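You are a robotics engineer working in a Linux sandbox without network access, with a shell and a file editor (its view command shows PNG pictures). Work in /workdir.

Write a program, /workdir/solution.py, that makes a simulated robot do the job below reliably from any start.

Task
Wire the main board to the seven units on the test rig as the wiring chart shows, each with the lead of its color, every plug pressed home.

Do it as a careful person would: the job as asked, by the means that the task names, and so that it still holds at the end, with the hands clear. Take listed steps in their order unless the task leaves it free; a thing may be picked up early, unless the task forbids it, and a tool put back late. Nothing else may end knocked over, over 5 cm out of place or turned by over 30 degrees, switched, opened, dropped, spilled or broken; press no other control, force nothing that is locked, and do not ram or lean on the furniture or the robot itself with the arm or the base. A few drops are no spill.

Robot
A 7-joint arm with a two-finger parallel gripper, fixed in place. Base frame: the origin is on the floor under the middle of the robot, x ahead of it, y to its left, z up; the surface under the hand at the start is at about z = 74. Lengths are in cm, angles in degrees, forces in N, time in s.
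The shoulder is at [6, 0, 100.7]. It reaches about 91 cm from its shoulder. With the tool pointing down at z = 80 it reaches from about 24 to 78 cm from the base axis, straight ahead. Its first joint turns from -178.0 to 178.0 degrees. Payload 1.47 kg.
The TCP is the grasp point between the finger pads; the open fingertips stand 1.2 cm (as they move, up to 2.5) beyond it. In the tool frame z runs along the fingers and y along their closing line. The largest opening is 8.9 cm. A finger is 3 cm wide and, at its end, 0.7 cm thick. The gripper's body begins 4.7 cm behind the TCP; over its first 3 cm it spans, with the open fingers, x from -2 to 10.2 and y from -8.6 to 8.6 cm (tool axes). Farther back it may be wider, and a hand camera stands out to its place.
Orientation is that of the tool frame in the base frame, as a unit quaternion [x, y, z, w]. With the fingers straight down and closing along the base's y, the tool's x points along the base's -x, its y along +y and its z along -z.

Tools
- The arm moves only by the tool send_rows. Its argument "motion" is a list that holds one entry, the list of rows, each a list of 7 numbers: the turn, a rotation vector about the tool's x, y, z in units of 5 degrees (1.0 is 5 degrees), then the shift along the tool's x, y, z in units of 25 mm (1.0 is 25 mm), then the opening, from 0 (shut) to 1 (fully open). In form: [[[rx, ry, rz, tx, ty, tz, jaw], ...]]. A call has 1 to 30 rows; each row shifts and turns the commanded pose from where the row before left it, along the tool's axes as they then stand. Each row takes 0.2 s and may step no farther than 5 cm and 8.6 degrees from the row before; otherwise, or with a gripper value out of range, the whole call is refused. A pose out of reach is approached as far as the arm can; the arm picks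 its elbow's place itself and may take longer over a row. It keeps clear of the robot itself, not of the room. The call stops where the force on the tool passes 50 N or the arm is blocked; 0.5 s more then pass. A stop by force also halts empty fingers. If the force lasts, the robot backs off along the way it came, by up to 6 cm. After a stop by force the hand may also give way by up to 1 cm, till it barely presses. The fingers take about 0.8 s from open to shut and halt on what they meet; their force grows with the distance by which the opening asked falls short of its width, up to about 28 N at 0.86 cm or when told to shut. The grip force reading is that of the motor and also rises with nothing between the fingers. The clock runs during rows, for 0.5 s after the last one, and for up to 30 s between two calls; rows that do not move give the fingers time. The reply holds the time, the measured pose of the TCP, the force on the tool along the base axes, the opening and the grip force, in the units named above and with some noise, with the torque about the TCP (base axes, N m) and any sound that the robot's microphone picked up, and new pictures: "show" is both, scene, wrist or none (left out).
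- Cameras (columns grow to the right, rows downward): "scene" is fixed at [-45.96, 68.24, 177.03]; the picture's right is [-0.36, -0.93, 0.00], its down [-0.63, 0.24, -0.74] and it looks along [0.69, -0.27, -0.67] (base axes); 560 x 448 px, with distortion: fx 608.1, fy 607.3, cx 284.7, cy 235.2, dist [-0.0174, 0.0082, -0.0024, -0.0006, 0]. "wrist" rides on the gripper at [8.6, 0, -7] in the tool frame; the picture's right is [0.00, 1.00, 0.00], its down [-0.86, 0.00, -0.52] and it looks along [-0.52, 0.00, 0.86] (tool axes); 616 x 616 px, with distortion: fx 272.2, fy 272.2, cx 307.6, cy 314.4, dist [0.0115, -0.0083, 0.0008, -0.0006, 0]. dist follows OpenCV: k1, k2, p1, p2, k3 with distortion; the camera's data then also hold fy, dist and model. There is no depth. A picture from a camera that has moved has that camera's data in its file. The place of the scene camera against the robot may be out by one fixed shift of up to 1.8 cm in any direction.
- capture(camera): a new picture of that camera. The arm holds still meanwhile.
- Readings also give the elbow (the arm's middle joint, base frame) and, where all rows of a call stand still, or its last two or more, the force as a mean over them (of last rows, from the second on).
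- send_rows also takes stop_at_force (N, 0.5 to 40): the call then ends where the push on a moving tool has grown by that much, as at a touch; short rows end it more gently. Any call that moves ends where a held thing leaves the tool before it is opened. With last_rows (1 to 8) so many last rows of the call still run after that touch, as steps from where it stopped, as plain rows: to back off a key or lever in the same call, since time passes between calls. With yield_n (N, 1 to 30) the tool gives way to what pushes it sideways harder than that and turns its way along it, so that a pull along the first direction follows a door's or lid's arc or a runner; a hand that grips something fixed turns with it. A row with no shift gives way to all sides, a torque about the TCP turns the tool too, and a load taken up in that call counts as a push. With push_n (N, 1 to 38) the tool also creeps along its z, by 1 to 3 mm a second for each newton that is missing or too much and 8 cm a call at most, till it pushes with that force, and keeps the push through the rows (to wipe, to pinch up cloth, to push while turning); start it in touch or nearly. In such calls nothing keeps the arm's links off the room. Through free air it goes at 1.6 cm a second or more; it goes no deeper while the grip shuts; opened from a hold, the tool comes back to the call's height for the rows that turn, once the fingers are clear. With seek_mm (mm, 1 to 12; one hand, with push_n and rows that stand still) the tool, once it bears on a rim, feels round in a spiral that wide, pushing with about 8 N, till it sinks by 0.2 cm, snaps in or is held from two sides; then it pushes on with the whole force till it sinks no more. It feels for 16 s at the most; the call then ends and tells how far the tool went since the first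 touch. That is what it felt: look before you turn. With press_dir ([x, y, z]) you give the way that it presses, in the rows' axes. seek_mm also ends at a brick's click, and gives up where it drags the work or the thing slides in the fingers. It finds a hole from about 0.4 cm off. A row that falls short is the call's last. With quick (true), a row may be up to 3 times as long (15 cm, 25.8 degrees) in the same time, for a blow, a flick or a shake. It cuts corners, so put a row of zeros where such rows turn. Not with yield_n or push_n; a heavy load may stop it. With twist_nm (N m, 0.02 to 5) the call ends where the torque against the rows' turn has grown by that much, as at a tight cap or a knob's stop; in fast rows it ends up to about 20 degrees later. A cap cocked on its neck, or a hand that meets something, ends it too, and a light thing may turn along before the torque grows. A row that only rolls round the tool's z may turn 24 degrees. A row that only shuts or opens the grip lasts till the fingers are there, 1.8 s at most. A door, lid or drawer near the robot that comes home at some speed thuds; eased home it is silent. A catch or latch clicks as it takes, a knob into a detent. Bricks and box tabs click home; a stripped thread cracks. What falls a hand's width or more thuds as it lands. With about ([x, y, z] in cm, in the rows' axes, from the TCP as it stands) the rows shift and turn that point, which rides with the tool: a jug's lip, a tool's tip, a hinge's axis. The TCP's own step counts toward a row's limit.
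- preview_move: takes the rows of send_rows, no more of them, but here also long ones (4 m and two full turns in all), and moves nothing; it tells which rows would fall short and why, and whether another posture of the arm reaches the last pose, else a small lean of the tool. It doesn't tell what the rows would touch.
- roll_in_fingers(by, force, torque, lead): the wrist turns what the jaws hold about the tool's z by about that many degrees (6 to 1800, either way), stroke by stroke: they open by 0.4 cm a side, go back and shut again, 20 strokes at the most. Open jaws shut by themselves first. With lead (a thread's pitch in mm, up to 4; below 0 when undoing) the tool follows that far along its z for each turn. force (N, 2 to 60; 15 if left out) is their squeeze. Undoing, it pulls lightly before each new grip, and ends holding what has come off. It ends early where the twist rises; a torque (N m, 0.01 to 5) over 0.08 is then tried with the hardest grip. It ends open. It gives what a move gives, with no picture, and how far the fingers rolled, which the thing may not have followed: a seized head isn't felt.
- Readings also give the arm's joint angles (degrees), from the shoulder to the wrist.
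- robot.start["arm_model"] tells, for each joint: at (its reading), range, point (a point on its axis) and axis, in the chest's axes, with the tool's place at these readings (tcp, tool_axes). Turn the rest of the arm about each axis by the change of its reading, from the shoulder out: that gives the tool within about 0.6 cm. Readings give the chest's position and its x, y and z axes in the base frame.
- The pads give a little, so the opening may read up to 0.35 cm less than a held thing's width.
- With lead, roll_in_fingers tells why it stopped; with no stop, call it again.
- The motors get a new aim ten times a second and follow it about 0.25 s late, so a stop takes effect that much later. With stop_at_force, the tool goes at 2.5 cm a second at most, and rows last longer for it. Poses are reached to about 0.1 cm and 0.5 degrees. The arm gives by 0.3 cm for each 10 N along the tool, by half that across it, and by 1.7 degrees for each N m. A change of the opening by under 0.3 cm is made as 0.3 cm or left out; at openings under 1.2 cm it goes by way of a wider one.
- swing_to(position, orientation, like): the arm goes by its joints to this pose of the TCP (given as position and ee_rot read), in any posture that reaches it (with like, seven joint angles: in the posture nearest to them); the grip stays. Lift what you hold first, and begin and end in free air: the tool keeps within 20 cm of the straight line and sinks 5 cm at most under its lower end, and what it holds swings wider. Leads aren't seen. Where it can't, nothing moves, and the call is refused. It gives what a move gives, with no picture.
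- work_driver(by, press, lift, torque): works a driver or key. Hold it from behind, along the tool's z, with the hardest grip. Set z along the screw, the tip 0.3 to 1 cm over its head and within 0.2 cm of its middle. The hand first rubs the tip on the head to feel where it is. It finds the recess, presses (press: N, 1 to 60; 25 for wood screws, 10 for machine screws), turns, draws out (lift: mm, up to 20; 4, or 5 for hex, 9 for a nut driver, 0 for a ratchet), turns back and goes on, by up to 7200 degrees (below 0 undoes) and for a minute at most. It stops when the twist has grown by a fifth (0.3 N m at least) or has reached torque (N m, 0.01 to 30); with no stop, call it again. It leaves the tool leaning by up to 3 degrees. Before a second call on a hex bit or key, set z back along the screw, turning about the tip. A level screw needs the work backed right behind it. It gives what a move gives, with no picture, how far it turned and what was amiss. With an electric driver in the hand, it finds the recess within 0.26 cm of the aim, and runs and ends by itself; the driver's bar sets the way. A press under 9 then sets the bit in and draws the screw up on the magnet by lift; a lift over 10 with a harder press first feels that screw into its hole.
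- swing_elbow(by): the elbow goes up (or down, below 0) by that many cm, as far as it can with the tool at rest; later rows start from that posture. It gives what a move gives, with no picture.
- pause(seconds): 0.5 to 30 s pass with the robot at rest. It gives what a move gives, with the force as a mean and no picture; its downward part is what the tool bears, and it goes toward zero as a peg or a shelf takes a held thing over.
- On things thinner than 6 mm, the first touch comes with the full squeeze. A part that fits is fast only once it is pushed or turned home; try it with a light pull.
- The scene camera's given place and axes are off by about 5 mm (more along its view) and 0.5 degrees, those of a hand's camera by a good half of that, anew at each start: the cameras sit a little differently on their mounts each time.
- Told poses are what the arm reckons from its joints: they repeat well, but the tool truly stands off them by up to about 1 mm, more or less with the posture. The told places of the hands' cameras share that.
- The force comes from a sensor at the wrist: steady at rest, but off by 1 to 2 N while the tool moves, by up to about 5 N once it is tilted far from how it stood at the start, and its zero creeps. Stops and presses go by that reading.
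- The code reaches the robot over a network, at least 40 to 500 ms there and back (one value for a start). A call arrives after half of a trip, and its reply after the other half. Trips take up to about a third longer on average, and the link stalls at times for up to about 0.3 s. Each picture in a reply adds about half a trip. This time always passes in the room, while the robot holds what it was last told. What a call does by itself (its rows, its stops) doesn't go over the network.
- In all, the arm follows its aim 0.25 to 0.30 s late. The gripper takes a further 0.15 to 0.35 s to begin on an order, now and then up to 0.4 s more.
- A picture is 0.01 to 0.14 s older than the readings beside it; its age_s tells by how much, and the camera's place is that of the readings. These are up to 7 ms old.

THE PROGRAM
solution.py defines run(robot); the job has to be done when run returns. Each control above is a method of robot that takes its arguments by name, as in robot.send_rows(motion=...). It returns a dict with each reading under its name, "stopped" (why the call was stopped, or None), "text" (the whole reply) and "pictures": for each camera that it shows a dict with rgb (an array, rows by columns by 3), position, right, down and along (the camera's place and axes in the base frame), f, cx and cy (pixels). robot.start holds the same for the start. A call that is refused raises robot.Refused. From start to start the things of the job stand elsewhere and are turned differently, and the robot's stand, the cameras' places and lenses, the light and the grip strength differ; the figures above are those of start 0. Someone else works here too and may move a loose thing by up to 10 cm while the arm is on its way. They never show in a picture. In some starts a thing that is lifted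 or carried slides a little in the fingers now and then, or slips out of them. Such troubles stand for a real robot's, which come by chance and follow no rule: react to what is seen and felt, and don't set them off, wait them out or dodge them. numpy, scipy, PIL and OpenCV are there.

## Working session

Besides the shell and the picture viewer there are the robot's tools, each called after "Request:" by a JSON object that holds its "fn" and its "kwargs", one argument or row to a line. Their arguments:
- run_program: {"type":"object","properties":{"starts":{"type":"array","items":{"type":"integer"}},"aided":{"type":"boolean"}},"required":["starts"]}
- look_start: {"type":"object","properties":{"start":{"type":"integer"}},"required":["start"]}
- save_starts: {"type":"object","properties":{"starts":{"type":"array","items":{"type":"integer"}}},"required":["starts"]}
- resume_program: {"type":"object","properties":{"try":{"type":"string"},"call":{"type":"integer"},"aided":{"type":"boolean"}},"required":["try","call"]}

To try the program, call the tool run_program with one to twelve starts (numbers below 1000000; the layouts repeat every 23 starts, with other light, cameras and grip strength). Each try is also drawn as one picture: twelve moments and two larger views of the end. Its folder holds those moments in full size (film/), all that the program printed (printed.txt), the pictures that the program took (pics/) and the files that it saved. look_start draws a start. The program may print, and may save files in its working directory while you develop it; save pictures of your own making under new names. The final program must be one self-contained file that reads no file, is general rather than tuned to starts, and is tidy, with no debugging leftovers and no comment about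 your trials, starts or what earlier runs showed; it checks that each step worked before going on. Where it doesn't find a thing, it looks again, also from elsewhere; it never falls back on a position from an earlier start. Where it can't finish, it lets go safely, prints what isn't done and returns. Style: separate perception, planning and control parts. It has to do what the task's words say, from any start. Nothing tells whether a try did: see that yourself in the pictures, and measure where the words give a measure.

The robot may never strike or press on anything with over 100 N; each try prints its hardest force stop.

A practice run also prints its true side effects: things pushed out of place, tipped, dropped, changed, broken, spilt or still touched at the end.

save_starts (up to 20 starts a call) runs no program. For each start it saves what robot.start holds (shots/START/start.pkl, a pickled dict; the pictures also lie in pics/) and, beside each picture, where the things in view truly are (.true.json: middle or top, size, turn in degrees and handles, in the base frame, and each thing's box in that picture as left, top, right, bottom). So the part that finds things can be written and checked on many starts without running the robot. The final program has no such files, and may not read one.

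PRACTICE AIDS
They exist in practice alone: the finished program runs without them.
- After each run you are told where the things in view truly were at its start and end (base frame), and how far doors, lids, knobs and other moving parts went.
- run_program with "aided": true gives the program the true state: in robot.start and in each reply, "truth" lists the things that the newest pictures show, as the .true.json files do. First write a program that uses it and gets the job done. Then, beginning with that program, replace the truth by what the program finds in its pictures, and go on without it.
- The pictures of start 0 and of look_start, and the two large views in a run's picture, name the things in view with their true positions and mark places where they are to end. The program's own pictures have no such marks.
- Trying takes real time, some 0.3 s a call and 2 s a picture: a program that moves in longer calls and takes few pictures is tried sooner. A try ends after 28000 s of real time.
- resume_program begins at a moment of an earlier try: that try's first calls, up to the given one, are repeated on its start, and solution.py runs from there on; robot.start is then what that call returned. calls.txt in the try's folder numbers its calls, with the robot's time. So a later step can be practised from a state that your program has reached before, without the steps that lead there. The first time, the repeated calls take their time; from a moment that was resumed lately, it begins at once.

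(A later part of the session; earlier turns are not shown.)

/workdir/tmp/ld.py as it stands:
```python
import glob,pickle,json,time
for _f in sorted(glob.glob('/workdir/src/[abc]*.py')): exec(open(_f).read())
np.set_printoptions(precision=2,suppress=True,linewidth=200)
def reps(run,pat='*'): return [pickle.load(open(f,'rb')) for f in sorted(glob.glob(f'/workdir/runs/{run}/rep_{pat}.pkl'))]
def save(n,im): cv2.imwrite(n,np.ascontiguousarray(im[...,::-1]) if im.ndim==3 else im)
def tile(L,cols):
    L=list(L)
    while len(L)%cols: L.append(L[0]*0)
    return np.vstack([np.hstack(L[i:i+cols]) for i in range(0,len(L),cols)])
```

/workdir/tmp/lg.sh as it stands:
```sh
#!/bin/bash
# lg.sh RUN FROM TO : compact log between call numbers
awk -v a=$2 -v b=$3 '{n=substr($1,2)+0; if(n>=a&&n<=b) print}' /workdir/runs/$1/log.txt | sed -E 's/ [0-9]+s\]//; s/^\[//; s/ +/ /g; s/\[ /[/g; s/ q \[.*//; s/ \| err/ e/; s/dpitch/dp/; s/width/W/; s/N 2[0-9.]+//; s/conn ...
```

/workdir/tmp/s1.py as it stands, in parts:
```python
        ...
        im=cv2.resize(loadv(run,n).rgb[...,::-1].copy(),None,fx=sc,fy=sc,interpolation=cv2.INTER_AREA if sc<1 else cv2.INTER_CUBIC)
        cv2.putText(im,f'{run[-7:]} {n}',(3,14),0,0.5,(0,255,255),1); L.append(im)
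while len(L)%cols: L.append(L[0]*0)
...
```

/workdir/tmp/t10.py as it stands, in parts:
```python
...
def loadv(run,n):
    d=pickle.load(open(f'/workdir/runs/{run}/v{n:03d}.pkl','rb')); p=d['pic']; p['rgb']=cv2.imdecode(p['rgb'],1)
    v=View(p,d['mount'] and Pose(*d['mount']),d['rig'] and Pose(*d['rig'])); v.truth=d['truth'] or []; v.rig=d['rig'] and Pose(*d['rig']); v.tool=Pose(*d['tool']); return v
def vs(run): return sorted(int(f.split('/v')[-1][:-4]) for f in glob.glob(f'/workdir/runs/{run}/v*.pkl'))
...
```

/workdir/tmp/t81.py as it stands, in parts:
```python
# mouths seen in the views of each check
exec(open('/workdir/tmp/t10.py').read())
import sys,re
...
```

Request:
{"fn": "run_program", "kwargs": {
  "starts": [23,24,25,26,27,28,29,30,31,32,33,34],
  "aided": true
}}

```text
start 23: the program ran to its end; ended at 1219 s after 712 calls; force stops 0; side effects: none; picture: runs/022_start23/film.png
truly, at the start (base frame, cm): red lead middle [69.5, 5.9, 74.5]; red plug middle [56.2, 0.6, 74.7], turned -69.0 degrees; red plug middle [82.9, 10.9, 74.7], turned -70.0 degrees; blue lead middle [30.5, 61.0, 74.8]; blue plug middle [19.9, 51.4, 74.7], turned -48.0 degrees; blue plug middle [41.2, 70.5, 74.7], turned -48.0 degrees; white lead middle [29.2, 43.5, 74.3]; white plug middle [19.3, 33.2, 74.6], turned -44.0 degrees; white plug middle [39.3, 53.6, 74.6], turned -44.0 degrees; yellow lead middle [78.6, 9.6, 74.3]; yellow plug middle [68.1, -0.2, 74.7], turned -47.0 degrees; yellow plug middle [89.1, 19.3, 74.7], turned -47.0 degrees; purple lead middle [75.2, -2.2, 74.3]; purple plug middle [64.6, -11.8, 74.6], turned -48.0 degrees; purple plug middle [85.8, 7.3, 74.6], turned -48.0 degrees; orange lead middle [29.3, 52.8, 74.3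]
truly, at the end (base frame, cm): red lead middle [43.5, 39.0, 81.1]; red plug middle [43.4, 43.7, 78.6], turned 46.0 degrees; red plug middle [46.9, 30.4, 79.0], turned 46.0 degrees; blue lead middle [44.8, 39.3, 83.6]; blue plug middle [47.9, 39.1, 78.6], turned 45.0 degrees; blue plug middle [44.5, 32.8, 79.0], turned 45.0 degrees; white lead middle [54.9, 30.1, 82.1]; white plug middle [52.4, 34.6, 78.6], turned -135.0 degrees; white plug middle [54.7, 22.7, 79.0], turned -136.0 degrees; yellow lead middle [54.7, 31.2, 84.2]; yellow plug middle [57.0, 30.1, 78.6], turned 45.0 degrees; yellow plug middle [52.1, 25.3, 79.0], turned 106.0 degrees; purple lead middle [56.5, 30.0, 83.8]; purple plug middle [61.6, 25.6, 78.7], turned 45.0 degrees; purple plug middle [49.5, 27.8, 79.1], turned 46.0 degrees; orange lead middle [65.6, 18.1, 82.1]
blue lead: the arm finds no way on with the plug
seated 14 time 1218.6

start 24: the program ran to its end; ended at 2001 s after 1155 calls; force stops 0; side effects: mb red lead a is still touched; mb red lead is still touched; picture: runs/022_start24/film.png
truly, at the start (base frame, cm): red lead middle [49.6, -47.3, 74.3]; red plug middle [35.3, -48.5, 74.7], turned -86.0 degrees; red plug middle [63.9, -46.3, 74.7], turned -86.0 degrees; blue lead middle [51.1, 23.2, 74.3]; blue plug middle [36.9, 24.9, 74.7], turned -97.0 degrees; blue plug middle [65.3, 21.4, 74.7], turned -97.0 degrees; white lead middle [45.7, 14.4, 74.3]; white plug middle [31.4, 15.2, 74.6], turned -94.0 degrees; white plug middle [60.0, 13.3, 74.6], turned -94.0 degrees; yellow lead middle [46.0, -41.7, 74.3]; yellow plug middle [31.7, -42.0, 74.7], turned -89.0 degrees; yellow plug middle [60.3, -41.6, 74.7], turned -89.0 degrees; purple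 lead middle [50.9, -55.7, 74.3]; purple plug middle [36.7, -54.6, 74.6], turned -95.0 degrees; purple plug middle [65.2, -57.1, 74.6], turned -95.0 degrees; orange lead middle [42.2, 20.7, 74.3]
truly, at the end (base frame, cm): red lead middle [48.4, 2.1, 80.7]; red plug middle [51.6, 5.2, 78.7], turned 0.0 degrees; red plug middle [44.7, -6.7, 79.0], turned 0.0 degrees; blue lead middle [51.1, 23.2, 74.3]; blue plug middle [65.3, 21.4, 74.7], turned -97.0 degrees; white lead middle [47.6, -12.0, 84.7]; white plug middle [51.5, -7.6, 78.6], turned 179.0 degrees; white plug middle [44.5, -17.5, 79.3], turned -179.0 degrees; yellow lead middle [47.8, -18.1, 82.9]; yellow plug middle [51.5, -14.0, 78.6], turned -179.0 degrees; yellow plug middle [44.5, -14.1, 79.1], turned 116.0 degrees; purple lead middle [49.6, -15.6, 82.4]; purple plug middle [44.7, -10.4, 79.1], turned -180.0 degrees; purple plug middle [51.5, -20.4, 78.6], turned 0.0 degrees; orange lead middle [42.2, 20.7, 74.3]; orange plug middle [27.9, 21.1, 74.7], turned -92.0 degrees
purple lead: the purple plug is not where it was
purple lead: the plug did not go into its socket
purple lead: the arm was stopped: stopped in row 3: the held thing left the tool; the commanded pose is now the measured one
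time cap
seated 9 time 2000.8

start 25: the program ran to its end; ended at 2000 s after 1113 calls; force stops 0; side effects: mb orange lead b is still touched; mb green lead is still touched; picture: runs/022_start25/film.png
truly, at the start (base frame, cm): red lead middle [51.7, -40.1, 74.3]; red plug middle [37.4, -40.8, 74.7], turned -88.0 degrees; red plug middle [66.0, -39.6, 74.7], turned -88.0 degrees; blue lead middle [52.8, 21.8, 74.3]; blue plug middle [38.6, 20.4, 74.7], turned -85.0 degrees; blue plug middle [67.1, 23.1, 74.7], turned -85.0 degrees; white lead middle [46.7, 17.9, 74.3]; white plug middle [32.6, 15.6, 74.6], turned -81.0 degrees; white plug middle [60.8, 20.0, 74.6], turned -81.0 degrees; yellow lead middle [44.5, -34.2, 74.3]; yellow plug middle [30.2, -32.7, 74.7], turned -96.0 degrees; yellow plug middle [58.7, -35.9, 74.7], turned -96.0 degrees; purple lead middle [45.3, -51.4, 74.3]; purple plug middle [31.3, -48.3, 74.6], turned -103.0 degrees; purple plug middle [59.2, -54.7, 74.6], turned -103.0 degrees; orange lead middle [41.1, 27.3, 74.3]
truly, at the end (base frame, cm): red lead middle [48.3, 6.7, 81.2]; red plug middle [51.6, 10.2, 78.6], turned 0.0 degrees; red plug middle [44.7, -1.7, 79.0], turned 2.0 degrees; blue lead middle [49.0, 5.2, 83.4]; blue plug middle [51.6, 3.8, 78.6], turned 0.0 degrees; blue plug middle [44.6, 1.8, 79.0], turned 0.0 degrees; white lead middle [51.2, -8.5, 84.3]; white plug middle [51.6, -2.6, 78.7], turned -179.0 degrees; white plug middle [44.8, -12.7, 79.1], turned 179.0 degrees; yellow lead middle [50.2, -6.7, 84.9]; yellow plug middle [51.6, -9.0, 78.6], turned 0.0 degrees; yellow plug middle [44.7, -9.0, 79.0], turned 61.0 degrees; purple lead middle [51.3, -9.2, 84.1]; purple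 plug middle [51.6, -15.4, 78.6], turned 0.0 degrees; purple plug middle [44.7, -5.3, 79.1], turned 0.0 degrees; orange lead middle [42.8, -10.3, 82.0]
green lead: the plug did not go into its socket
red lead: the arm was stopped: stopped in row 6: the held thing left the tool; the commanded pose is now the measured one
time cap
seated 12 time 2000.2

start 26: the program ran to its end; ended at 1444 s after 861 calls; force stops 0; side effects: none; picture: runs/022_start26/film.png
truly, at the start (base frame, cm): red lead middle [58.5, -53.3, 74.5]; red plug middle [44.9, -57.2, 74.7], turned -84.0 degrees; red plug middle [70.5, -45.8, 74.7], turned -48.0 degrees; blue lead middle [65.2, 26.6, 74.3]; blue plug middle [50.9, 25.6, 74.7], turned -86.0 degrees; blue plug middle [79.5, 27.5, 74.7], turned -86.0 degrees; white lead middle [51.1, 11.7, 74.3]; white plug middle [37.4, 7.5, 74.6], turned -73.0 degrees; white plug middle [64.8, 15.7, 74.6], turned -73.0 degrees; yellow lead middle [53.7, -41.0, 74.3]; yellow plug middle [39.5, -43.1, 74.7], turned -82.0 degrees; yellow plug middle [67.9, -39.1, 74.7], turned -82.0 degrees; purple lead middle [56.9, -51.3, 74.3]; purple plug middle [42.8, -49.6, 74.6], turned -93.0 degrees; purple plug middle [70.8, -53.7, 74.6], turned -94.0 degrees; orange lead middle [52.0, 19.2, 74.3]
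truly, at the end (base frame, cm): red lead middle [59.9, 0.7, 80.8]; red plug middle [61.5, 5.2, 78.6], turned -91.0 degrees; red plug middle [54.7, -6.8, 79.0], turned 90.0 degrees; blue lead middle [58.7, 0.8, 82.8]; blue plug middle [61.6, -1.2, 78.6], turned 0.0 degrees; blue plug middle [54.6, -3.2, 79.0], turned 0.0 degrees; white lead middle [60.6, -14.7, 82.3]; white plug middle [61.6, -7.6, 78.6], turned 180.0 degrees; white plug middle [54.7, -17.6, 79.0], turned 179.0 degrees; yellow lead middle [60.6, -15.9, 83.0]; yellow plug middle [54.7, -14.0, 79.0], turned -91.0 degrees; yellow plug middle [61.6, -14.0, 78.6], turned 89.0 degrees; purple lead middle [59.2, -15.9, 84.3]; purple plug middle [61.6, -20.4, 78.7], turned 0.0 degrees; purple plug middle [54.7, -10.3, 79.0], turned 0.0 degrees; orange lead middle [58.2, -28.0, 81.1]
yellow lead: something is in the way of the yellow plug
yellow lead: something is in the way of the yellow plug
orange lead: the plug did not go home
seated 14 time 1444.1

start 27: the program ran to its end; ended at 2006 s after 1068 calls; force stops 0; side effects: mb yellow lead b is still touched; picture: runs/022_start27/film.png
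truly, at the start (base frame, cm): red lead middle [49.3, -46.4, 74.3]; red plug middle [35.0, -47.6, 74.7], turned -85.0 degrees; red plug middle [63.6, -45.3, 74.7], turned -85.0 degrees; blue lead middle [56.0, 21.9, 74.3]; blue plug middle [41.8, 22.9, 74.7], turned -94.0 degrees; blue plug middle [70.3, 20.8, 74.7], turned -94.0 degrees; white lead middle [52.1, 14.6, 74.4]; white plug middle [37.9, 15.7, 74.6], turned -96.0 degrees; white plug middle [66.2, 12.7, 74.6], turned -98.0 degrees; yellow lead middle [49.9, -39.7, 74.3]; yellow plug middle [35.6, -39.6, 74.7], turned -91.0 degrees; yellow plug middle [64.2, -40.0, 74.7], turned -91.0 degrees; purple lead middle [54.7, -51.6, 74.3]; purple plug middle [40.5, -53.9, 74.6], turned -81.0 degrees; purple plug middle [68.8, -49.5, 74.6], turned -81.0 degrees; orange lead middle [58.6, 15.9, 74.4]
truly, at the end (base frame, cm): red lead middle [49.3, -46.4, 74.3]; red plug middle [35.0, -47.6, 74.7], turned -85.0 degrees; red plug middle [63.6, -45.3, 74.7], turned -85.0 degrees; blue lead middle [56.0, 21.9, 74.3]; blue plug middle [41.8, 22.9, 74.7], turned -94.0 degrees; blue plug middle [70.3, 20.8, 74.7], turned -94.0 degrees; white lead middle [55.4, -10.5, 81.5]; white plug middle [49.8, -17.6, 79.2], turned -2.0 degrees; white plug middle [56.5, -7.5, 78.6], turned -180.0 degrees; yellow lead middle [32.1, -41.2, 95.0]; yellow plug middle [33.0, -42.1, 80.8], turned -62.0 degrees; yellow plug middle [36.6, -38.4, 104.0], turned -65.0 degrees; purple lead middle [53.0, -15.6, 86.1]; purple plug middle [49.7, -10.4, 79.0], turned -179.0 degrees; purple plug middle [56.5, -20.4, 78.6], turned 180.0 degrees; orange lead middle [63.7, 11.7, 74.4]
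white lead: the plug did not go into its socket
green lead: the green plug is not where it was
time cap
seated 6 time 2006.0

start 28: the program ran to its end; ended at 1352 s after 729 calls; force stops 0; side effects: none; picture: runs/022_start28/film.png
truly, at the start (base frame, cm): red lead middle [56.1, -47.1, 74.3]; red plug middle [42.6, -42.7, 74.7], turned -102.0 degrees; red plug middle [69.3, -52.5, 74.7], turned -108.0 degrees; blue lead middle [53.6, 20.0, 74.3]; blue plug middle [39.3, 19.9, 74.7], turned -90.0 degrees; blue plug middle [67.9, 19.9, 74.7], turned -90.0 degrees; white lead middle [57.9, 8.4, 74.3]; white plug middle [43.6, 7.8, 74.6], turned -88.0 degrees; white plug middle [72.2, 8.7, 74.6], turned -88.0 degrees; yellow lead middle [60.8, -47.2, 74.5]; yellow plug middle [46.6, -48.6, 74.7], turned -86.0 degrees; yellow plug middle [75.0, -45.1, 74.7], turned -79.0 degrees; purple lead middle [52.2, -58.1, 74.3]; purple plug middle [37.9, -58.8, 74.6], turned -88.0 degrees; purple plug middle [66.5, -57.6, 74.6], turned -88.0 degrees; orange lead middle [58.4, 15.4, 74.3]
truly, at the end (base frame, cm): red lead middle [58.3, -3.4, 80.8]; red plug middle [61.6, 0.2, 78.6], turned 0.0 degrees; red plug middle [54.7, -11.8, 79.0], turned 1.0 degrees; blue lead middle [56.0, -5.7, 85.0]; blue plug middle [61.4, -6.2, 78.6], turned 5.0 degrees; blue plug middle [54.6, -8.1, 79.0], turned -1.0 degrees; white lead middle [59.6, -17.3, 83.2]; white plug middle [61.6, -12.6, 78.6], turned 180.0 degrees; white plug middle [54.8, -22.6, 79.1], turned 179.0 degrees; yellow lead middle [59.5, -21.2, 83.4]; yellow plug middle [61.6, -19.0, 78.6], turned -91.0 degrees; yellow plug middle [54.6, -19.0, 79.0], turned 120.0 degrees; purple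 lead middle [58.4, -22.4, 85.2]; purple plug middle [61.5, -25.4, 78.6], turned 1.0 degrees; purple plug middle [54.7, -15.4, 79.0], turned 0.0 degrees; orange lead middle [61.1, -30.2, 80.2]
seated 14 time 1351.7

start 29: the program ran to its end; ended at 1186 s after 688 calls; force stops 0; side effects: none; picture: runs/022_start29/film.png
truly, at the start (base frame, cm): red lead middle [58.1, -50.7, 74.3]; red plug middle [44.3, -47.0, 74.7], turned -105.0 degrees; red plug middle [71.9, -54.6, 74.7], turned -105.0 degrees; blue lead middle [58.0, 29.3, 74.3]; blue plug middle [43.9, 32.1, 74.7], turned -101.0 degrees; blue plug middle [72.0, 26.4, 74.7], turned -101.0 degrees; white lead middle [48.5, 12.9, 74.3]; white plug middle [34.3, 10.6, 74.6], turned -81.0 degrees; white plug middle [62.6, 15.0, 74.6], turned -82.0 degrees; yellow lead middle [55.7, -42.9, 74.3]; yellow plug middle [41.8, -39.4, 74.7], turned -105.0 degrees; yellow plug middle [69.5, -46.6, 74.7], turned -105.0 degrees; purple lead middle [51.3, -57.4, 74.3]; purple plug middle [37.0, -58.1, 74.6], turned -88.0 degrees; purple plug middle [65.6, -56.9, 74.6], turned -88.0 degrees; orange lead middle [59.4, 17.6, 74.3]
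truly, at the end (base frame, cm): red lead middle [53.6, 1.7, 81.0]; red plug middle [56.6, 5.2, 78.6], turned 0.0 degrees; red plug middle [49.7, -6.7, 79.0], turned 1.0 degrees; blue lead middle [54.6, 0.8, 83.8]; blue plug middle [56.6, -1.2, 78.6], turned 0.0 degrees; blue plug middle [49.7, -3.2, 79.0], turned 0.0 degrees; white lead middle [54.5, -12.3, 83.2]; white plug middle [56.5, -7.6, 78.6], turned 179.0 degrees; white plug middle [49.8, -17.6, 79.1], turned 179.0 degrees; yellow lead middle [54.7, -16.0, 83.3]; yellow plug middle [56.5, -14.0, 78.6], turned -90.0 degrees; yellow plug middle [49.6, -14.0, 79.0], turned 120.0 degrees; purple lead middle [54.4, -17.1, 85.0]; purple plug middle [56.6, -20.4, 78.7], turned 1.0 degrees; purple plug middle [49.7, -10.4, 79.0], turned 1.0 degrees; orange lead middle [55.3, -27.3, 80.7]
orange lead: the orange plug is not where it was
seated 14 time 1185.6

start 30: the program ran to its end; ended at 2001 s after 1071 calls; force stops 0; side effects: none; picture: runs/022_start30/film.png
truly, at the start (base frame, cm): red lead middle [65.7, -41.0, 74.3]; red plug middle [51.4, -39.7, 74.7], turned -96.0 degrees; red plug middle [79.9, -42.6, 74.7], turned -96.0 degrees; blue lead middle [50.6, 30.6, 74.3]; blue plug middle [36.3, 30.8, 74.7], turned -91.0 degrees; blue plug middle [64.9, 30.2, 74.7], turned -91.0 degrees; white lead middle [56.7, 17.8, 74.3]; white plug middle [42.9, 14.1, 74.6], turned -75.0 degrees; white plug middle [70.6, 21.3, 74.6], turned -75.0 degrees; yellow lead middle [54.9, -37.4, 74.3]; yellow plug middle [40.7, -36.2, 74.7], turned -95.0 degrees; yellow plug middle [69.2, -38.8, 74.7], turned -95.0 degrees; purple lead middle [54.4, -49.1, 74.3]; purple plug middle [40.2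, -50.7, 74.6], turned -84.0 degrees; purple plug middle [68.6, -47.6, 74.6], turned -84.0 degrees; orange lead middle [65.0, 23.8, 74.3]
truly, at the end (base frame, cm): red lead middle [65.7, -41.0, 74.3]; red plug middle [51.4, -39.7, 74.7], turned -96.0 degrees; red plug middle [79.9, -42.6, 74.7], turned -96.0 degrees; blue lead middle [50.6, 30.6, 74.3]; blue plug middle [36.3, 30.8, 74.7], turned -91.0 degrees; blue plug middle [64.9, 30.2, 74.7], turned -91.0 degrees; white lead middle [47.1, -12.7, 79.7]; white plug middle [41.3, -19.6, 74.9], turned 141.0 degrees; white plug middle [54.7, -12.6, 79.0], turned 180.0 degrees; yellow lead middle [54.9, -37.4, 74.3]; yellow plug middle [40.7, -36.2, 74.7], turned -95.0 degrees; yellow plug middle [69.2, -38.8, 74.7], turned -95.0 degrees; purple lead middle [54.4, -49.1, 74.3]; purple plug middle [40.2, -50.7, 74.6], turned -84.0 degrees; purple plug middle [68.6, -47.6, 74.6], turned -84.0 degrees; orange lead middle [65.0, 23.8, 74.3]
white lead: the plug did not go into its socket
white lead: the plug did not go home
white lead: the white plug is not where it was
white lead: something is in the way of the white plug
white lead: something is in the way of the white plug
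white lead: something is in the way of the white plug
white lead: something is in the way of the white plug
white lead: something is in the way of the white plug
white lead: something is in the way of the white plug
white lead: something is in the way of the white plug
time cap
seated 1 time 2000.7

start 31: the program ran to its end; ended at 1403 s after 859 calls; force stops 0; side effects: none; picture: runs/022_start31/film.png
truly, at the start (base frame, cm): red lead middle [52.5, -52.5, 74.3]; red plug middle [38.1, -52.5, 74.7], turned -91.0 degrees; red plug middle [66.8, -52.8, 74.7], turned -91.0 degrees; blue lead middle [55.5, 20.6, 74.3]; blue plug middle [41.2, 21.5, 74.7], turned -94.0 degrees; blue plug middle [69.8, 19.6, 74.7], turned -94.0 degrees; white lead middle [53.9, 6.7, 74.3]; white plug middle [39.9, 3.9, 74.6], turned -79.0 degrees; white plug middle [68.0, 9.4, 74.6], turned -79.0 degrees; yellow lead middle [60.5, -46.8, 74.3]; yellow plug middle [46.1, -46.2, 74.7], turned -93.0 degrees; yellow plug middle [74.7, -47.6, 74.7], turned -93.0 degrees; purple lead middle [53.0, -58.5, 74.3]; purple plug middle [38.7, -57.2, 74.6], turned -95.0 degrees; purple plug middle [67.2, -59.9, 74.6], turned -95.0 degrees; orange lead middle [58.9, 12.8, 74.3]
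truly, at the end (base frame, cm): red lead middle [58.5, -3.2, 80.9]; red plug middle [61.6, 0.2, 78.6], turned 0.0 degrees; red plug middle [54.7, -11.7, 79.0], turned 0.0 degrees; blue lead middle [58.6, -4.9, 84.7]; blue plug middle [61.5, -6.2, 78.6], turned 0.0 degrees; blue plug middle [54.6, -8.1, 79.0], turned 1.0 degrees; white lead middle [59.7, -18.7, 83.5]; white plug middle [61.6, -12.6, 78.6], turned -180.0 degrees; white plug middle [54.6, -22.6, 79.1], turned -179.0 degrees; yellow lead middle [59.6, -21.3, 83.3]; yellow plug middle [61.6, -19.0, 78.6], turned -90.0 degrees; yellow plug middle [54.7, -19.0, 79.0], turned 120.0 degrees; purple lead middle [57.6, -22.5, 84.6]; purple plug middle [61.6, -25.4, 78.7], turned 1.0 degrees; purple plug middle [54.8, -15.4, 79.0], turned 1.0 degrees; orange lead middle [59.1, -32.7, 82.6]
seated 14 time 1402.6

start 32: the program ran to its end; ended at 1491 s after 886 calls; force stops 0; side effects: none; picture: runs/022_start32/film.png
truly, at the start (base frame, cm): red lead middle [74.9, 1.0, 74.3]; red plug middle [64.0, -8.4, 74.7], turned -50.0 degrees; red plug middle [85.9, 10.1, 74.7], turned -50.0 degrees; blue lead middle [33.6, 53.6, 74.8]; blue plug middle [20.9, 46.7, 74.9], turned -63.0 degrees; blue plug middle [46.0, 60.7, 74.7], turned -59.0 degrees; white lead middle [33.9, 44.5, 74.3]; white plug middle [27.9, 31.6, 74.6], turned -17.0 degrees; white plug middle [41.1, 56.7, 74.6], turned -26.0 degrees; yellow lead middle [78.3, 9.6, 74.3]; yellow plug middle [67.3, 0.4, 74.7], turned -50.0 degrees; yellow plug middle [89.3, 18.7, 74.7], turned -50.0 degrees; purple lead middle [82.0, 0.3, 74.3]; purple plug middle [72.3, -10.3, 74.6], turned -43.0 degrees; purple plug middle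 [91.7, 10.7, 74.6], turned -43.0 degrees; orange lead middle [25.2, 49.9, 74.3]
truly, at the end (base frame, cm): red lead middle [43.6, 38.9, 80.5]; red plug middle [43.4, 43.7, 78.6], turned 45.0 degrees; red plug middle [47.0, 30.3, 79.0], turned 46.0 degrees; blue lead middle [44.6, 39.2, 81.8]; blue plug middle [47.8, 39.1, 78.6], turned 45.0 degrees; blue plug middle [44.5, 32.8, 79.0], turned 46.0 degrees; white lead middle [51.8, 29.8, 85.1]; white plug middle [54.6, 22.8, 79.1], turned 45.0 degrees; white plug middle [52.4, 34.7, 78.7], turned 44.0 degrees; yellow lead middle [54.1, 29.6, 84.7]; yellow plug middle [57.0, 30.1, 78.6], turned 46.0 degrees; yellow plug middle [52.1, 25.2, 79.0], turned 104.0 degrees; purple lead middle [55.1, 27.6, 83.5]; purple plug middle [49.4, 27.8, 79.1], turned -135.0 degrees; purple plug middle [61.5, 25.5, 78.6], turned -134.0 degrees; orange lead middle [65.0, 18.1, 83.2]
white lead: something is in the way of the white plug
seated 14 time 1490.9

start 33: the program ran to its end; ended at 1452 s after 683 calls; force stops 0; side effects: none; picture: runs/022_start33/film.png
truly, at the start (base frame, cm): red lead middle [50.4, -52.3, 74.3]; red plug middle [36.1, -51.1, 74.7], turned -95.0 degrees; red plug middle [64.7, -53.7, 74.7], turned -95.0 degrees; blue lead middle [54.8, 20.6, 74.3]; blue plug middle [40.5, 21.3, 74.7], turned -93.0 degrees; blue plug middle [69.1, 19.7, 74.7], turned -93.0 degrees; white lead middle [51.1, 7.4, 74.3]; white plug middle [36.8, 7.4, 74.6], turned -91.0 degrees; white plug middle [65.4, 7.0, 74.6], turned -91.0 degrees; yellow lead middle [41.4, -47.1, 74.3]; yellow plug middle [27.2, -45.4, 74.7], turned -97.0 degrees; yellow plug middle [55.6, -49.0, 74.7], turned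 -97.0 degrees; purple lead middle [49.2, -58.8, 74.3]; purple plug middle [35.4, -55.1, 74.6], turned -106.0 degrees; purple plug middle [62.9, -62.8, 74.6], turned -106.0 degrees; orange lead middle [45.4, 14.9, 74.3]
truly, at the end (base frame, cm): red lead middle [48.3, -3.5, 81.5]; red plug middle [51.6, 0.2, 78.6], turned 0.0 degrees; red plug middle [44.7, -11.7, 79.0], turned 1.0 degrees; blue lead middle [48.7, -4.9, 83.9]; blue plug middle [51.5, -6.2, 78.6], turned 0.0 degrees; blue plug middle [44.6, -8.2, 79.0], turned 0.0 degrees; white lead middle [51.2, -18.9, 83.9]; white plug middle [51.6, -12.6, 78.6], turned 180.0 degrees; white plug middle [44.7, -22.7, 79.0], turned 179.0 degrees; yellow lead middle [49.6, -16.3, 84.7]; yellow plug middle [51.6, -19.0, 78.6], turned 0.0 degrees; yellow plug middle [44.7, -19.0, 79.0], turned 61.0 degrees; purple lead middle [47.7, -22.4, 84.3]; purple plug middle [51.6, -25.5, 78.6], turned 1.0 degrees; purple plug middle [44.8, -15.4, 79.1], turned 0.0 degrees; orange lead middle [48.5, -32.2, 82.6]
seated 14 time 1450.9

start 34: the program ran to its end; ended at 1867 s after 1163 calls; force stops 0; side effects: none; picture: runs/022_start34/film.png
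truly, at the start (base frame, cm): red lead middle [66.1, -37.4, 74.3]; red plug middle [52.1, -40.2, 74.7], turned -80.0 degrees; red plug middle [80.2, -34.9, 74.7], turned -79.0 degrees; blue lead middle [69.2, 31.0, 74.3]; blue plug middle [54.9, 30.7, 74.7], turned -89.0 degrees; blue plug middle [83.5, 31.1, 74.7], turned -89.0 degrees; white lead middle [62.2, 20.8, 74.3]; white plug middle [48.1, 18.7, 74.6], turned -82.0 degrees; white plug middle [76.4, 22.7, 74.6], turned -82.0 degrees; yellow lead middle [56.4, -38.0, 74.5]; yellow plug middle [42.2, -36.1, 74.7], turned -98.0 degrees; yellow plug middle [70.5, -40.1, 74.7], turned -98.0 degrees; purple lead middle [58.4, -44.7, 74.3]; purple plug middle [44.1, -45.5, 74.6], turned -87.0 degrees; purple plug middle [72.7, -44.1, 74.6], turned -87.0 degrees; orange lead middle [68.5, 24.4, 74.3]
truly, at the end (base frame, cm): red lead middle [65.9, 4.3, 81.7]; red plug middle [59.7, -1.8, 79.0], turned 180.0 degrees; red plug middle [66.6, 10.2, 78.6], turned 89.0 degrees; blue lead middle [64.1, 5.6, 83.3]; blue plug middle [66.5, 3.8, 78.6], turned -1.0 degrees; blue plug middle [59.6, 1.8, 79.0], turned 0.0 degrees; white lead middle [64.4, -9.5, 82.2]; white plug middle [66.5, -2.6, 78.6], turned 179.0 degrees; white plug middle [59.6, -12.7, 79.1], turned 180.0 degrees; yellow lead middle [65.8, -10.8, 82.4]; yellow plug middle [66.5, -9.0, 78.6], turned -90.0 degrees; yellow plug middle [59.8, -9.0, 79.0], turned 88.0 degrees; purple lead middle [66.1, -8.3, 83.3]; purple plug middle [59.7, -5.4, 79.0], turned -179.0 degrees; purple plug middle [66.6, -15.4, 78.7], turned -180.0 degrees; orange lead middle [63.5, -22.9, 83.6]
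white lead: the fingers did not close squarely on the white plug
purple lead: the purple plug is not where it was
purple lead: the purple plug is not where it was
purple lead: the free purple plug cannot be taken
purple lead: the free purple plug cannot be taken
red lead: the arm finds no pose from which to look
red lead: the arm finds no pose from which to look
seated 14 time 1866.6
```

```bash
cd /workdir; python tmp/ev.py 022_start{23..34}
```

```text
start23 whA:68/0 whB:57/-180r grA:68/0x2 grB:55/-180x3 puA:68/-180 puB:48/-90 yeA:62/-120 yeB:60/-90r reA:68/-180 409.reBpv reB:51/-90r 466.blA!no_way_on blA:68/-180 blB:53/-90 orA:62/-30 orB:58/-90rr
start24 whA:68/0 whB:55/-180x3 127.grAlay grA:56/0 grB:61/-180 227.puAlay puA:56/-180 289.puB!not_where 340.puBIN(68/0,x1) 495.puBIN(68/0,x11) 793.puB!not_go 816.puBlay 817.puB!left_the_tool puB:67/0x6 913.yeAlay yeA:62/-60 yeB:61/-90 1003.yeBHOOK reA:68/-180
start25 31.whAlay whA:62/0 whB:58/-90 183.grAIN(67/0,x3) 206.grAIN(67/0,x4) 511.grA!not_go 538.grAlay grA:50/0 grB:50/-180x2rr 638.grBHOOK puA:68/-180x4 puB:50/-90 yeA:56/-120r yeB:59/-90 reA:68/-180 883.reB!left_the_tool reB:54/-90r blA:68/-180x2r blB:49/-90
start26 whA:56/0x2r whB:55/-180x4 grA:68/0 grB:57/-180 puA:68/-180 puB:47/-90 288.yeA!in_the_way 329.yeAlay yeA:68/-90r yeB:56/-90 reA:68/-180 reB:63/-90r blA:68/-180 blB:64/-90rr orA:62/0 662.orBIN(58/-90,x1) 693.orBIN(58/-90,x2) 724.orBIN(58/-90,x3) 724.orB!not_go orB:51/-90
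start27 whA:50/0x2 159.whBIN(53/-180,x8) 226.whBIN(53/-180,x13) 517.whB!not_go 529.whBnogrip 538.whBlay 544.whBTHUD whB:68/-180x10 672.grAlay grA:62/0 750.grB!not_where grB:60/-90x2r 813.puAlay puA:68/-180 puB:68/0x13
start28 whA:62/0x5 whB:53/-180x6 grA:68/0 grB:55/-180 puA:68/-180x2r puB:53/-90 yeA:62/-60 yeB:62/-90r reA:68/-180 reB:49/-90 blA:68/-180 blB:47/-90r 573.blBHOOK orA:68/0 orB:49/-90
start29 whA:62/0 whB:57/-180r 104.grAlay grA:56/0 grB:61/-180x2 puA:68/-180 puB:50/-90 yeA:62/-60 yeB:61/-90 reA:68/-180 reB:49/-90 blA:68/-180 blB:63/-90 orA:68/0 568.orB!not_where orB:49/-90r
start30 whA:62/0 143.whBIN(53/-180,x6) 162.whBIN(53/-180,x7) 457.whB!not_go 505.whBIN(53/-180,x1) 631.whBIN(53/-180,x10) 782.whBIN(53/-180,x21) 782.whB!not_go 803.whB!not_where 811.whBnogrip 822.whBlay 837.whB!in_the_way 867.whBlay 883.whB!in_the_way 897.whBOVER 907.P4 907.lay 908.POP whA:62/0 968.whB!in_the_way 996.whBlay 1009.whB!in_the_way
start31 whA:62/0x5r whB:57/-180x4 grA:68/0r grB:56/-180 puA:68/-180x4 puB:50/-90r yeA:62/-60 yeB:63/-90 reA:68/-180r reB:62/-90rr blA:68/-180 blB:55/-90x3 orA:68/0 orB:62/-90 669.orBHOOK 695.orBPOP,THUD 730.orBnone orB:46/-90
start32 33.whAlay whA:68/0x4 124.whB!in_the_way whB:54/-90x2r grA:68/0 grB:55/-90r 271.puAlay puA:68/-180x7 puB:61/-90r yeA:62/-120 yeB:61/-90 reA:68/-180 533.reBpv reB:63/-90 blA:68/-180x2r 670.blBIN(51/-90,x1) blB:51/-90x4rrrr orA:68/0 orB:65/-90
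start33 whA:50/0 whB:58/-180 grA:56/0 grB:56/-180 puA:68/-180r puB:50/-90 yeA:62/-120x2r yeB:53/-90 reA:68/-180r reB:48/-90x2 blA:68/-180 blB:55/-90 orA:68/0 orB:61/-90x3 599.orBHOOK
start34 30.whAlay whA:68/0 85.whBnogrip 95.whB!squarely whB:59/-90x2r 159.grAlay grA:68/0r grB:59/-90x2 277.puAlay puA:68/-180 338.puB!not_where 369.puBlay 370.puBPOP puA:68/-180 puB:68/-180rr 475.puBHOOK 516.puBnone 550.puBnogrip 550.puB!cannot_be_taken 556.puBnogrip 556.puB!cannot_be_taken 564.puBnogrip 564.puBOVER 573.P11 573.lay 574.POP puA:68/-180 puB:68/-90rrr yeA:68/-90 yeB:63/-90 747.reA!no_pose 773.reAlay reA:68/-180 reB:62/-90 blA:68/-180 blB:55/-90 orA:68/0 orB:65/-90
```

```bash
cd /workdir; tmp/lg.sh 022_start30 1 215 200; ls runs/022_start30/*.pkl | tr '\n' ' ' | sed 's#runs/022_start30/##g' | cut -c1-400
```

```text
11 rig [54.61 -9. 74.05] -89.9 mount [-0.28 0.01 -0.36] [-0.05 -0.09 0.02] grip None b1 r0 p4f y3 w2f g6f o5 
16 scan (36, 6) red:(31,-3)(34,25) purple:(42,-15)(39,14) yellow:(27,-14)(30,15c)
20 scan (-36, 6) blue:(-40,-18)(-39,10) white:(-30,16)(-23,-12) green:(-48,-10)(-48,18) orange:(-35,25c)(-31,-4)
20 == board white
24 inspect white [-30.3 15.9 0.5] [103. -0. 0.] h 0.0 e [0. -0.01 0.08] dp 0
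32 grasped lean 62 w 1.8 open 3.4 tipx -0.42 W 1.8  e [-0. 0.03 0.1 ] dp 0
35 carried side 0 w 1.8 e [0. 0.04 0.11] dp -1
52 press 0.93/1 0.84/4 0.73/7 0.60/9 0.55/12 0.48/16 0.09/13snap 0.08/16 0.05/20 0.03/25
52 HOME off [0.02 -0.09 -0.07]
57 == other_end white
63 inspect white [-9.6 -14.1 0.9] [-90. 8. 16.] h 0.0 e [-0.2 0.04 -0.1 ] dp 3
69 grasped lean 53 w 1.8 open 3.4 tipx -0.29 W 1.97  e [-0.22 0.07 -0.09] dp 3
71 carried side 180 w 1.97 e [-0.13 0.1 -0.02] dp -3
83 press 0.87/0 0.80/4 0.78/8 0.76/13 0.74/16
92 press 0.89/-0 0.77/4 0.75/8 0.74/11 0.73/17
100 press 0.89/-0 0.73/3 0.72/7 0.71/11 0.70/16
108 press 0.88/-0 0.73/4 0.73/8 0.72/12 0.70/16
117 press 0.89/0 0.70/2 0.70/7 0.68/12 0.68/15 0.65/20
142 press 0.80/0 0.67/2 0.64/8 0.61/12 0.60/16 0.54/21 0.29/18r-4 0.25/22 -0.04/19r-4 -0.48/17 -0.49/21 -0.56/22r-4 -0.61/26r-4 -0.50/20r+8 -0.51/24 -0.45/19r+6 -0.46/25 -0.44/20r+5 -0.44/17r+5 -0.45/
143 IN off [0.46 -0.02 0.44]
161 press 0.87/-0 0.63/0 0.43/-0 0.11/-0 -0.11/-0 -0.38/-0 -0.43/3 -0.43/7 -0.45/13 -0.92/5
162 IN off [0.09 0.35 0.92]
180 press 0.94/-0 0.63/0 0.40/0 0.08/-0 -0.08/-0 -0.32/-0 -0.41/4 -0.42/8 -0.43/13 -0.44/17
192 press 0.84/0 0.57/0 0.25/-0 0.05/0 -0.20/0 -0.42/2 -0.43/7 -0.44/11 -0.45/16
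205 press 0.84/0 0.60/0 0.37/0 0.06/0 -0.19/0 -0.39/0 -0.43/6 -0.44/10 -0.44/14 -0.44/19
v003.pkl v005.pkl v007.pkl v011.pkl v016.pkl v020.pkl v022.pkl v024.pkl v029.pkl v031.pkl v035.pkl v039.pkl v061.pkl v063.pkl v066.pkl v068.pkl v071.pkl v075.pkl v084.pkl v1003.pkl v1005.pkl v1008.pkl v1016.pkl v1018.pkl v1021.pkl v143.pkl v148.pkl v162.pkl v167.pkl v230.pkl v295.pkl v357.pkl v420.pkl v467.pkl v469.pkl v474.pkl v476.pkl v479.pkl v483.pkl v505.pkl v510.pkl v574.pkl v631.pkl v636.pk
```

```bash
cd /workdir; cat > tmp/s2.py <<'EOF'
# zoom on the fingertips
exec(open('/workdir/tmp/t10.py').read())
import sys
out=sys.argv[1]; cols=int(sys.argv[2]); sc=float(sys.argv[3]); L=[]
for a in sys.argv[4:]:
    run,ns=a.split(':')
    for n in ns.split(','):
        V=vs(run); n=int(n); n=V[n] if n<0 else max(k for k in V if k<=n)
        im=cv2.resize(loadv(run,n).rgb[290:480,225:395,::-1].copy(),None,fx=sc,fy=sc,interpolation=cv2.INTER_CUBIC)
        im=(255*(im/255.)**0.7).astype(np.uint8)
        cv2.putText(im,f'{run[-7:]} {n}',(3,14),0,0.5,(0,255,255),1); L.append(im)
while len(L)%cols: L.append(L[0]*0)
cv2.imwrite(out,np.vstack([np.hstack(L[i:i+cols]) for i in range(0,len(L),cols)]))
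EOF
python tmp/s2.py tmp/a.png 4 2.2 022_start30:39,68,71,75,84,143,148,162
```

```text
(no output)
```

View /workdir/tmp/a.png

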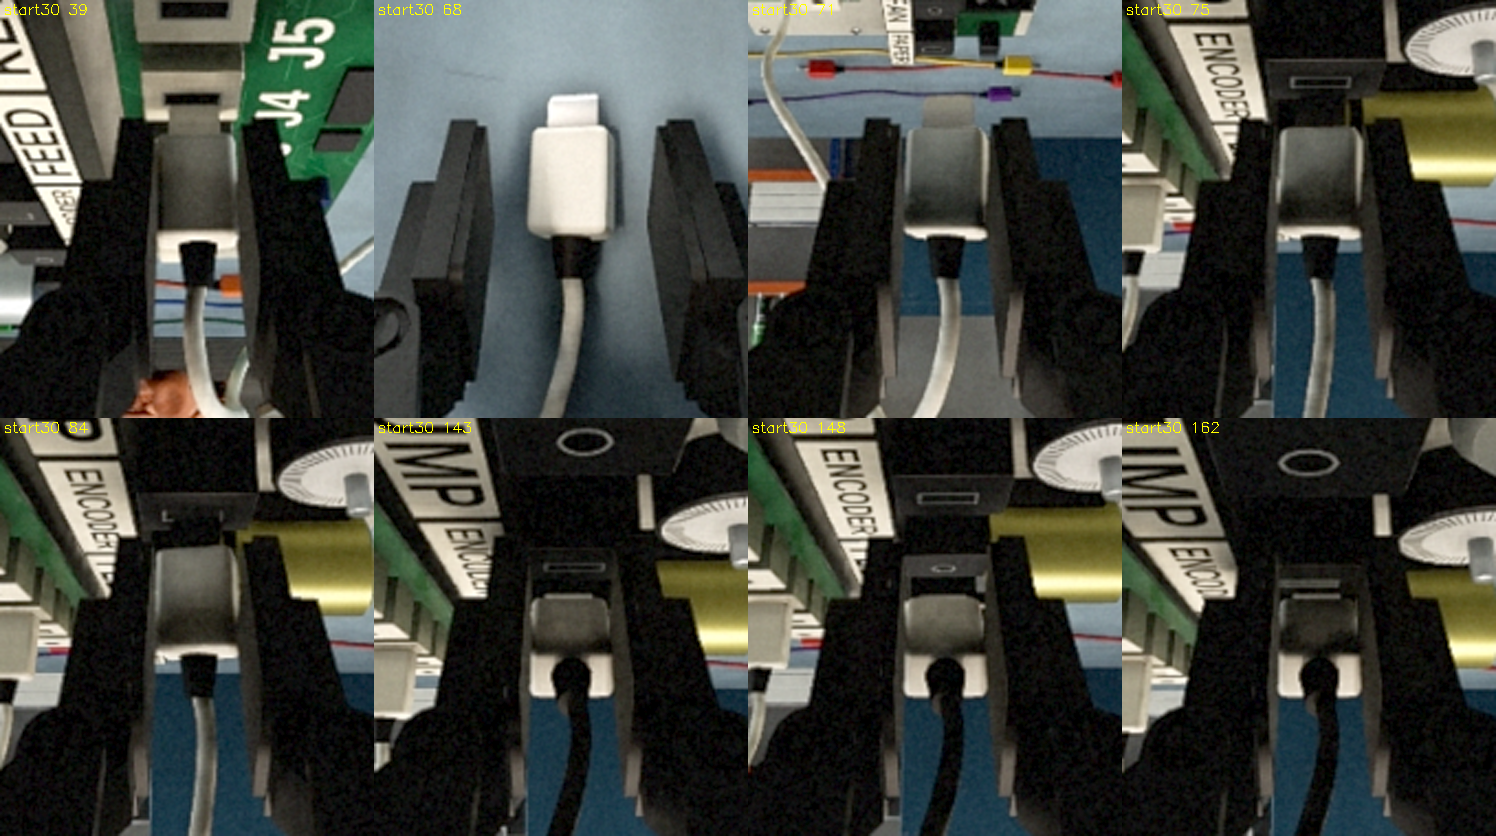

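```bash
cd /workdir; for s in 27:60:240 24:270:500 25:150:230 27:860:1010; do IFS=: read a b c <<< "$s"; echo "## $a"; tmp/lg.sh 022_start$a $b $c 170 | awk '/press/{n++; if(n>3 && $0!~/r-4/) next} !/press/{n=0} {print}'; done
```

```text
## 27
62 press 0.97/-0 0.80/2 0.67/5 0.61/9 0.49/13 0.43/16 0.36/19 -0.06/14snap -0.10/19 -0.14/23
62 HOME off [0.08 -0.02 0.11]
67 == other_end white
72 inspect white [-12.6 -14.3 1. ] [-110. 6. 151.] h 0.0 e [0.28 0.09 0.04] dp 6
78 grasped lean 53 w 1.8 open 3.4 tipx -0.23 W 1.97  e [-0.27 -0.06 0.09] dp 3
80 carried side 180 w 1.9 e [-0.21 -0.05 0.1 ] dp -2
92 press 1.07/0 0.98/4 0.97/9 0.94/15 0.93/19
101 press 1.08/0 0.97/4 0.95/9 0.95/13 0.93/19
109 press 1.06/0 0.97/3 0.96/8 0.95/12 0.93/17
158 press 1.89/-0 1.63/3 1.60/6 1.57/10 1.53/14 1.49/18 1.38/22 1.10/19r-4 0.82/19 0.42/16 0.41/21 0.39/24r-4 0.31/28r-4 0.23/32r-4
159 IN off [-0.07 -0.1 -0.27]
176 press 0.87/0 0.65/0 0.37/0 0.15/-0 -0.10/-0 -0.34/2 -0.35/8 -0.35/11 -0.36/18
188 press 0.82/-0 0.58/-0 0.32/0 0.12/-0 -0.16/0 -0.33/2 -0.34/7 -0.35/13 -0.35/17
200 press 0.86/0 0.61/0 0.34/-0 0.09/-0 -0.13/0 -0.32/3 -0.33/7 -0.34/13 -0.35/18
226 IN off [0.18 0.33 0.92]
## 24
275 press 0.86/0 0.70/3 0.58/7 0.43/9 0.33/13 -0.07/10snap -0.11/13 -0.13/19 -0.19/23
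275 HOME off [0.08 0.12 0.15]
280 == other_end purple
286 inspect purple [11.4 -10.2 1.8] [-36. 56. 54.] h 0.0 e [0.08 -0.16 -0.13] dp 24
289 SETBACK grasp the purple plug is not where it was w 2.89
292 == other_end purple
299 inspect purple [11.6 -10.2 2.1] [151. 80. 23.] h 0.0 e [0.07 -0.05 0.14] dp 0
309 grasped lean 68 w 1.8 open 3.4 tipx -0.86 W 1.8  e [-1. 0.01 0.28] dp -1
311 carried side 0 w 1.8 e [-0.98 0. 0.27] dp -1
339 press 1.16/0 1.15/4 1.15/8 1.12/13 1.06/16 0.99/19 0.80/20 0.64/21 0.36/17r-4 0.12/17 -0.63/14 -0.63/11 -0.64/17 -0.65/22 -0.72/23r-4 -0.66/21r+6 -0.51/21r+5 -0.38/23
340 IN off [0.3 -0.39 0.64]
358 press 0.92/-0 0.70/-0 0.38/-0 0.17/-0 -0.03/-0 -0.36/0 -0.37/4 -0.39/11 -0.39/15 -0.39/18
371 press 0.84/0 0.64/0 0.39/0 0.08/-0 -0.11/0 -0.37/2 -0.38/7 -0.39/11 -0.39/15 -0.40/20
383 press 0.86/-0 0.61/0 0.39/0 0.11/-0 -0.13/-0 -0.35/3 -0.35/6 -0.37/12 -0.37/16
399 press 1.05/-0 0.80/-0 0.50/0 0.28/-0 0.10/-0 -0.15/1 -0.17/7 -0.30/7 -0.30/12 -0.34/18 -0.35/22 -0.34/25r-4 -0.43/24r-4
434 press 0.84/0 0.51/0 0.32/0 0.01/0 -0.19/0 -0.37/2 -0.38/7 -0.57/7 -0.57/13 -0.57/20 -0.58/23 -0.64/24r-4 -0.76/24r-4 -0.72/18r+6 -0.72/24 -0.59/24r+5 -0.44/25r+5 -0.5
494 press 0.92/-0 0.59/-0 0.35/-0 0.12/-0 -0.08/-0 -0.40/0 -0.42/3 -0.63/4 -0.64/10 -0.64/14 -0.65/20 -0.65/24 -0.70/24r-4 -0.88/22r-4 -0.79/19r+6 -0.79/25 -0.73/25r+5 -0
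495 IN off [0.68 -0.41 0.76]
## 25
157 press 1.04/0 0.92/5 0.91/8 0.92/14 0.89/18
166 press 1.04/-0 0.89/4 0.88/10 0.85/15 0.84/18
182 press 1.60/1 1.51/3 1.49/8 1.47/15 1.41/18 1.34/21 1.15/17r-4 1.15/22 0.92/20r-4 0.76/22 0.41/20r-4 0.40/25 0.39/32r-4
183 IN off [0.34 -0.03 -0.41]
205 press 1.39/-0 1.13/-0 0.89/1 0.87/6 0.84/11 0.72/13 0.58/15 -0.05/9 -0.06/15 -0.13/19 -0.20/21 -0.26/24r-4 -0.28/28r-4 -0.33/31r-4
206 IN off [-0.53 0.05 0.32]
228 press 1.41/-0 1.20/-0 0.88/-0 0.69/0 0.34/0 0.28/4 0.01/3 -0.13/6 -0.16/13 -0.16/17 -0.16/21 -0.23/23r-4 -0.27/26r-4 -0.32/33r-4
## 27
861 press 0.82/0 0.75/4 0.74/9 0.71/14 0.37/11 0.30/15 -0.04/12snap -0.06/18 -0.09/22
861 HOME off [0.06 -0.01 0.06]
865 == other_end purple
866 swing [30. -87. -82. 134. 46. 28. -66.] off 23.0 None
871 inspect purple [11.8 -10.4 2.2] [143. 82. -169.] h 0.0 e [-0.16 -0.02 0.15] dp -3
881 grasped lean 68 w 1.8 open 3.4 tipx -0.85 W 1.84  e [-0.68 0.05 0.23] dp -3
883 carried side 0 w 1.8 e [-0.53 0.04 0.29] dp 0
896 press 1.24/-0 1.20/3 1.17/8 1.17/12 1.16/15 1.15/20
905 press 1.22/0 1.17/4 1.16/9 1.15/12 1.15/17
913 press 1.17/0 1.16/4 1.16/9 1.15/12 1.15/17
1005 HOME off [0.6 -0.04 -0.23]
1009 == board yellow
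```

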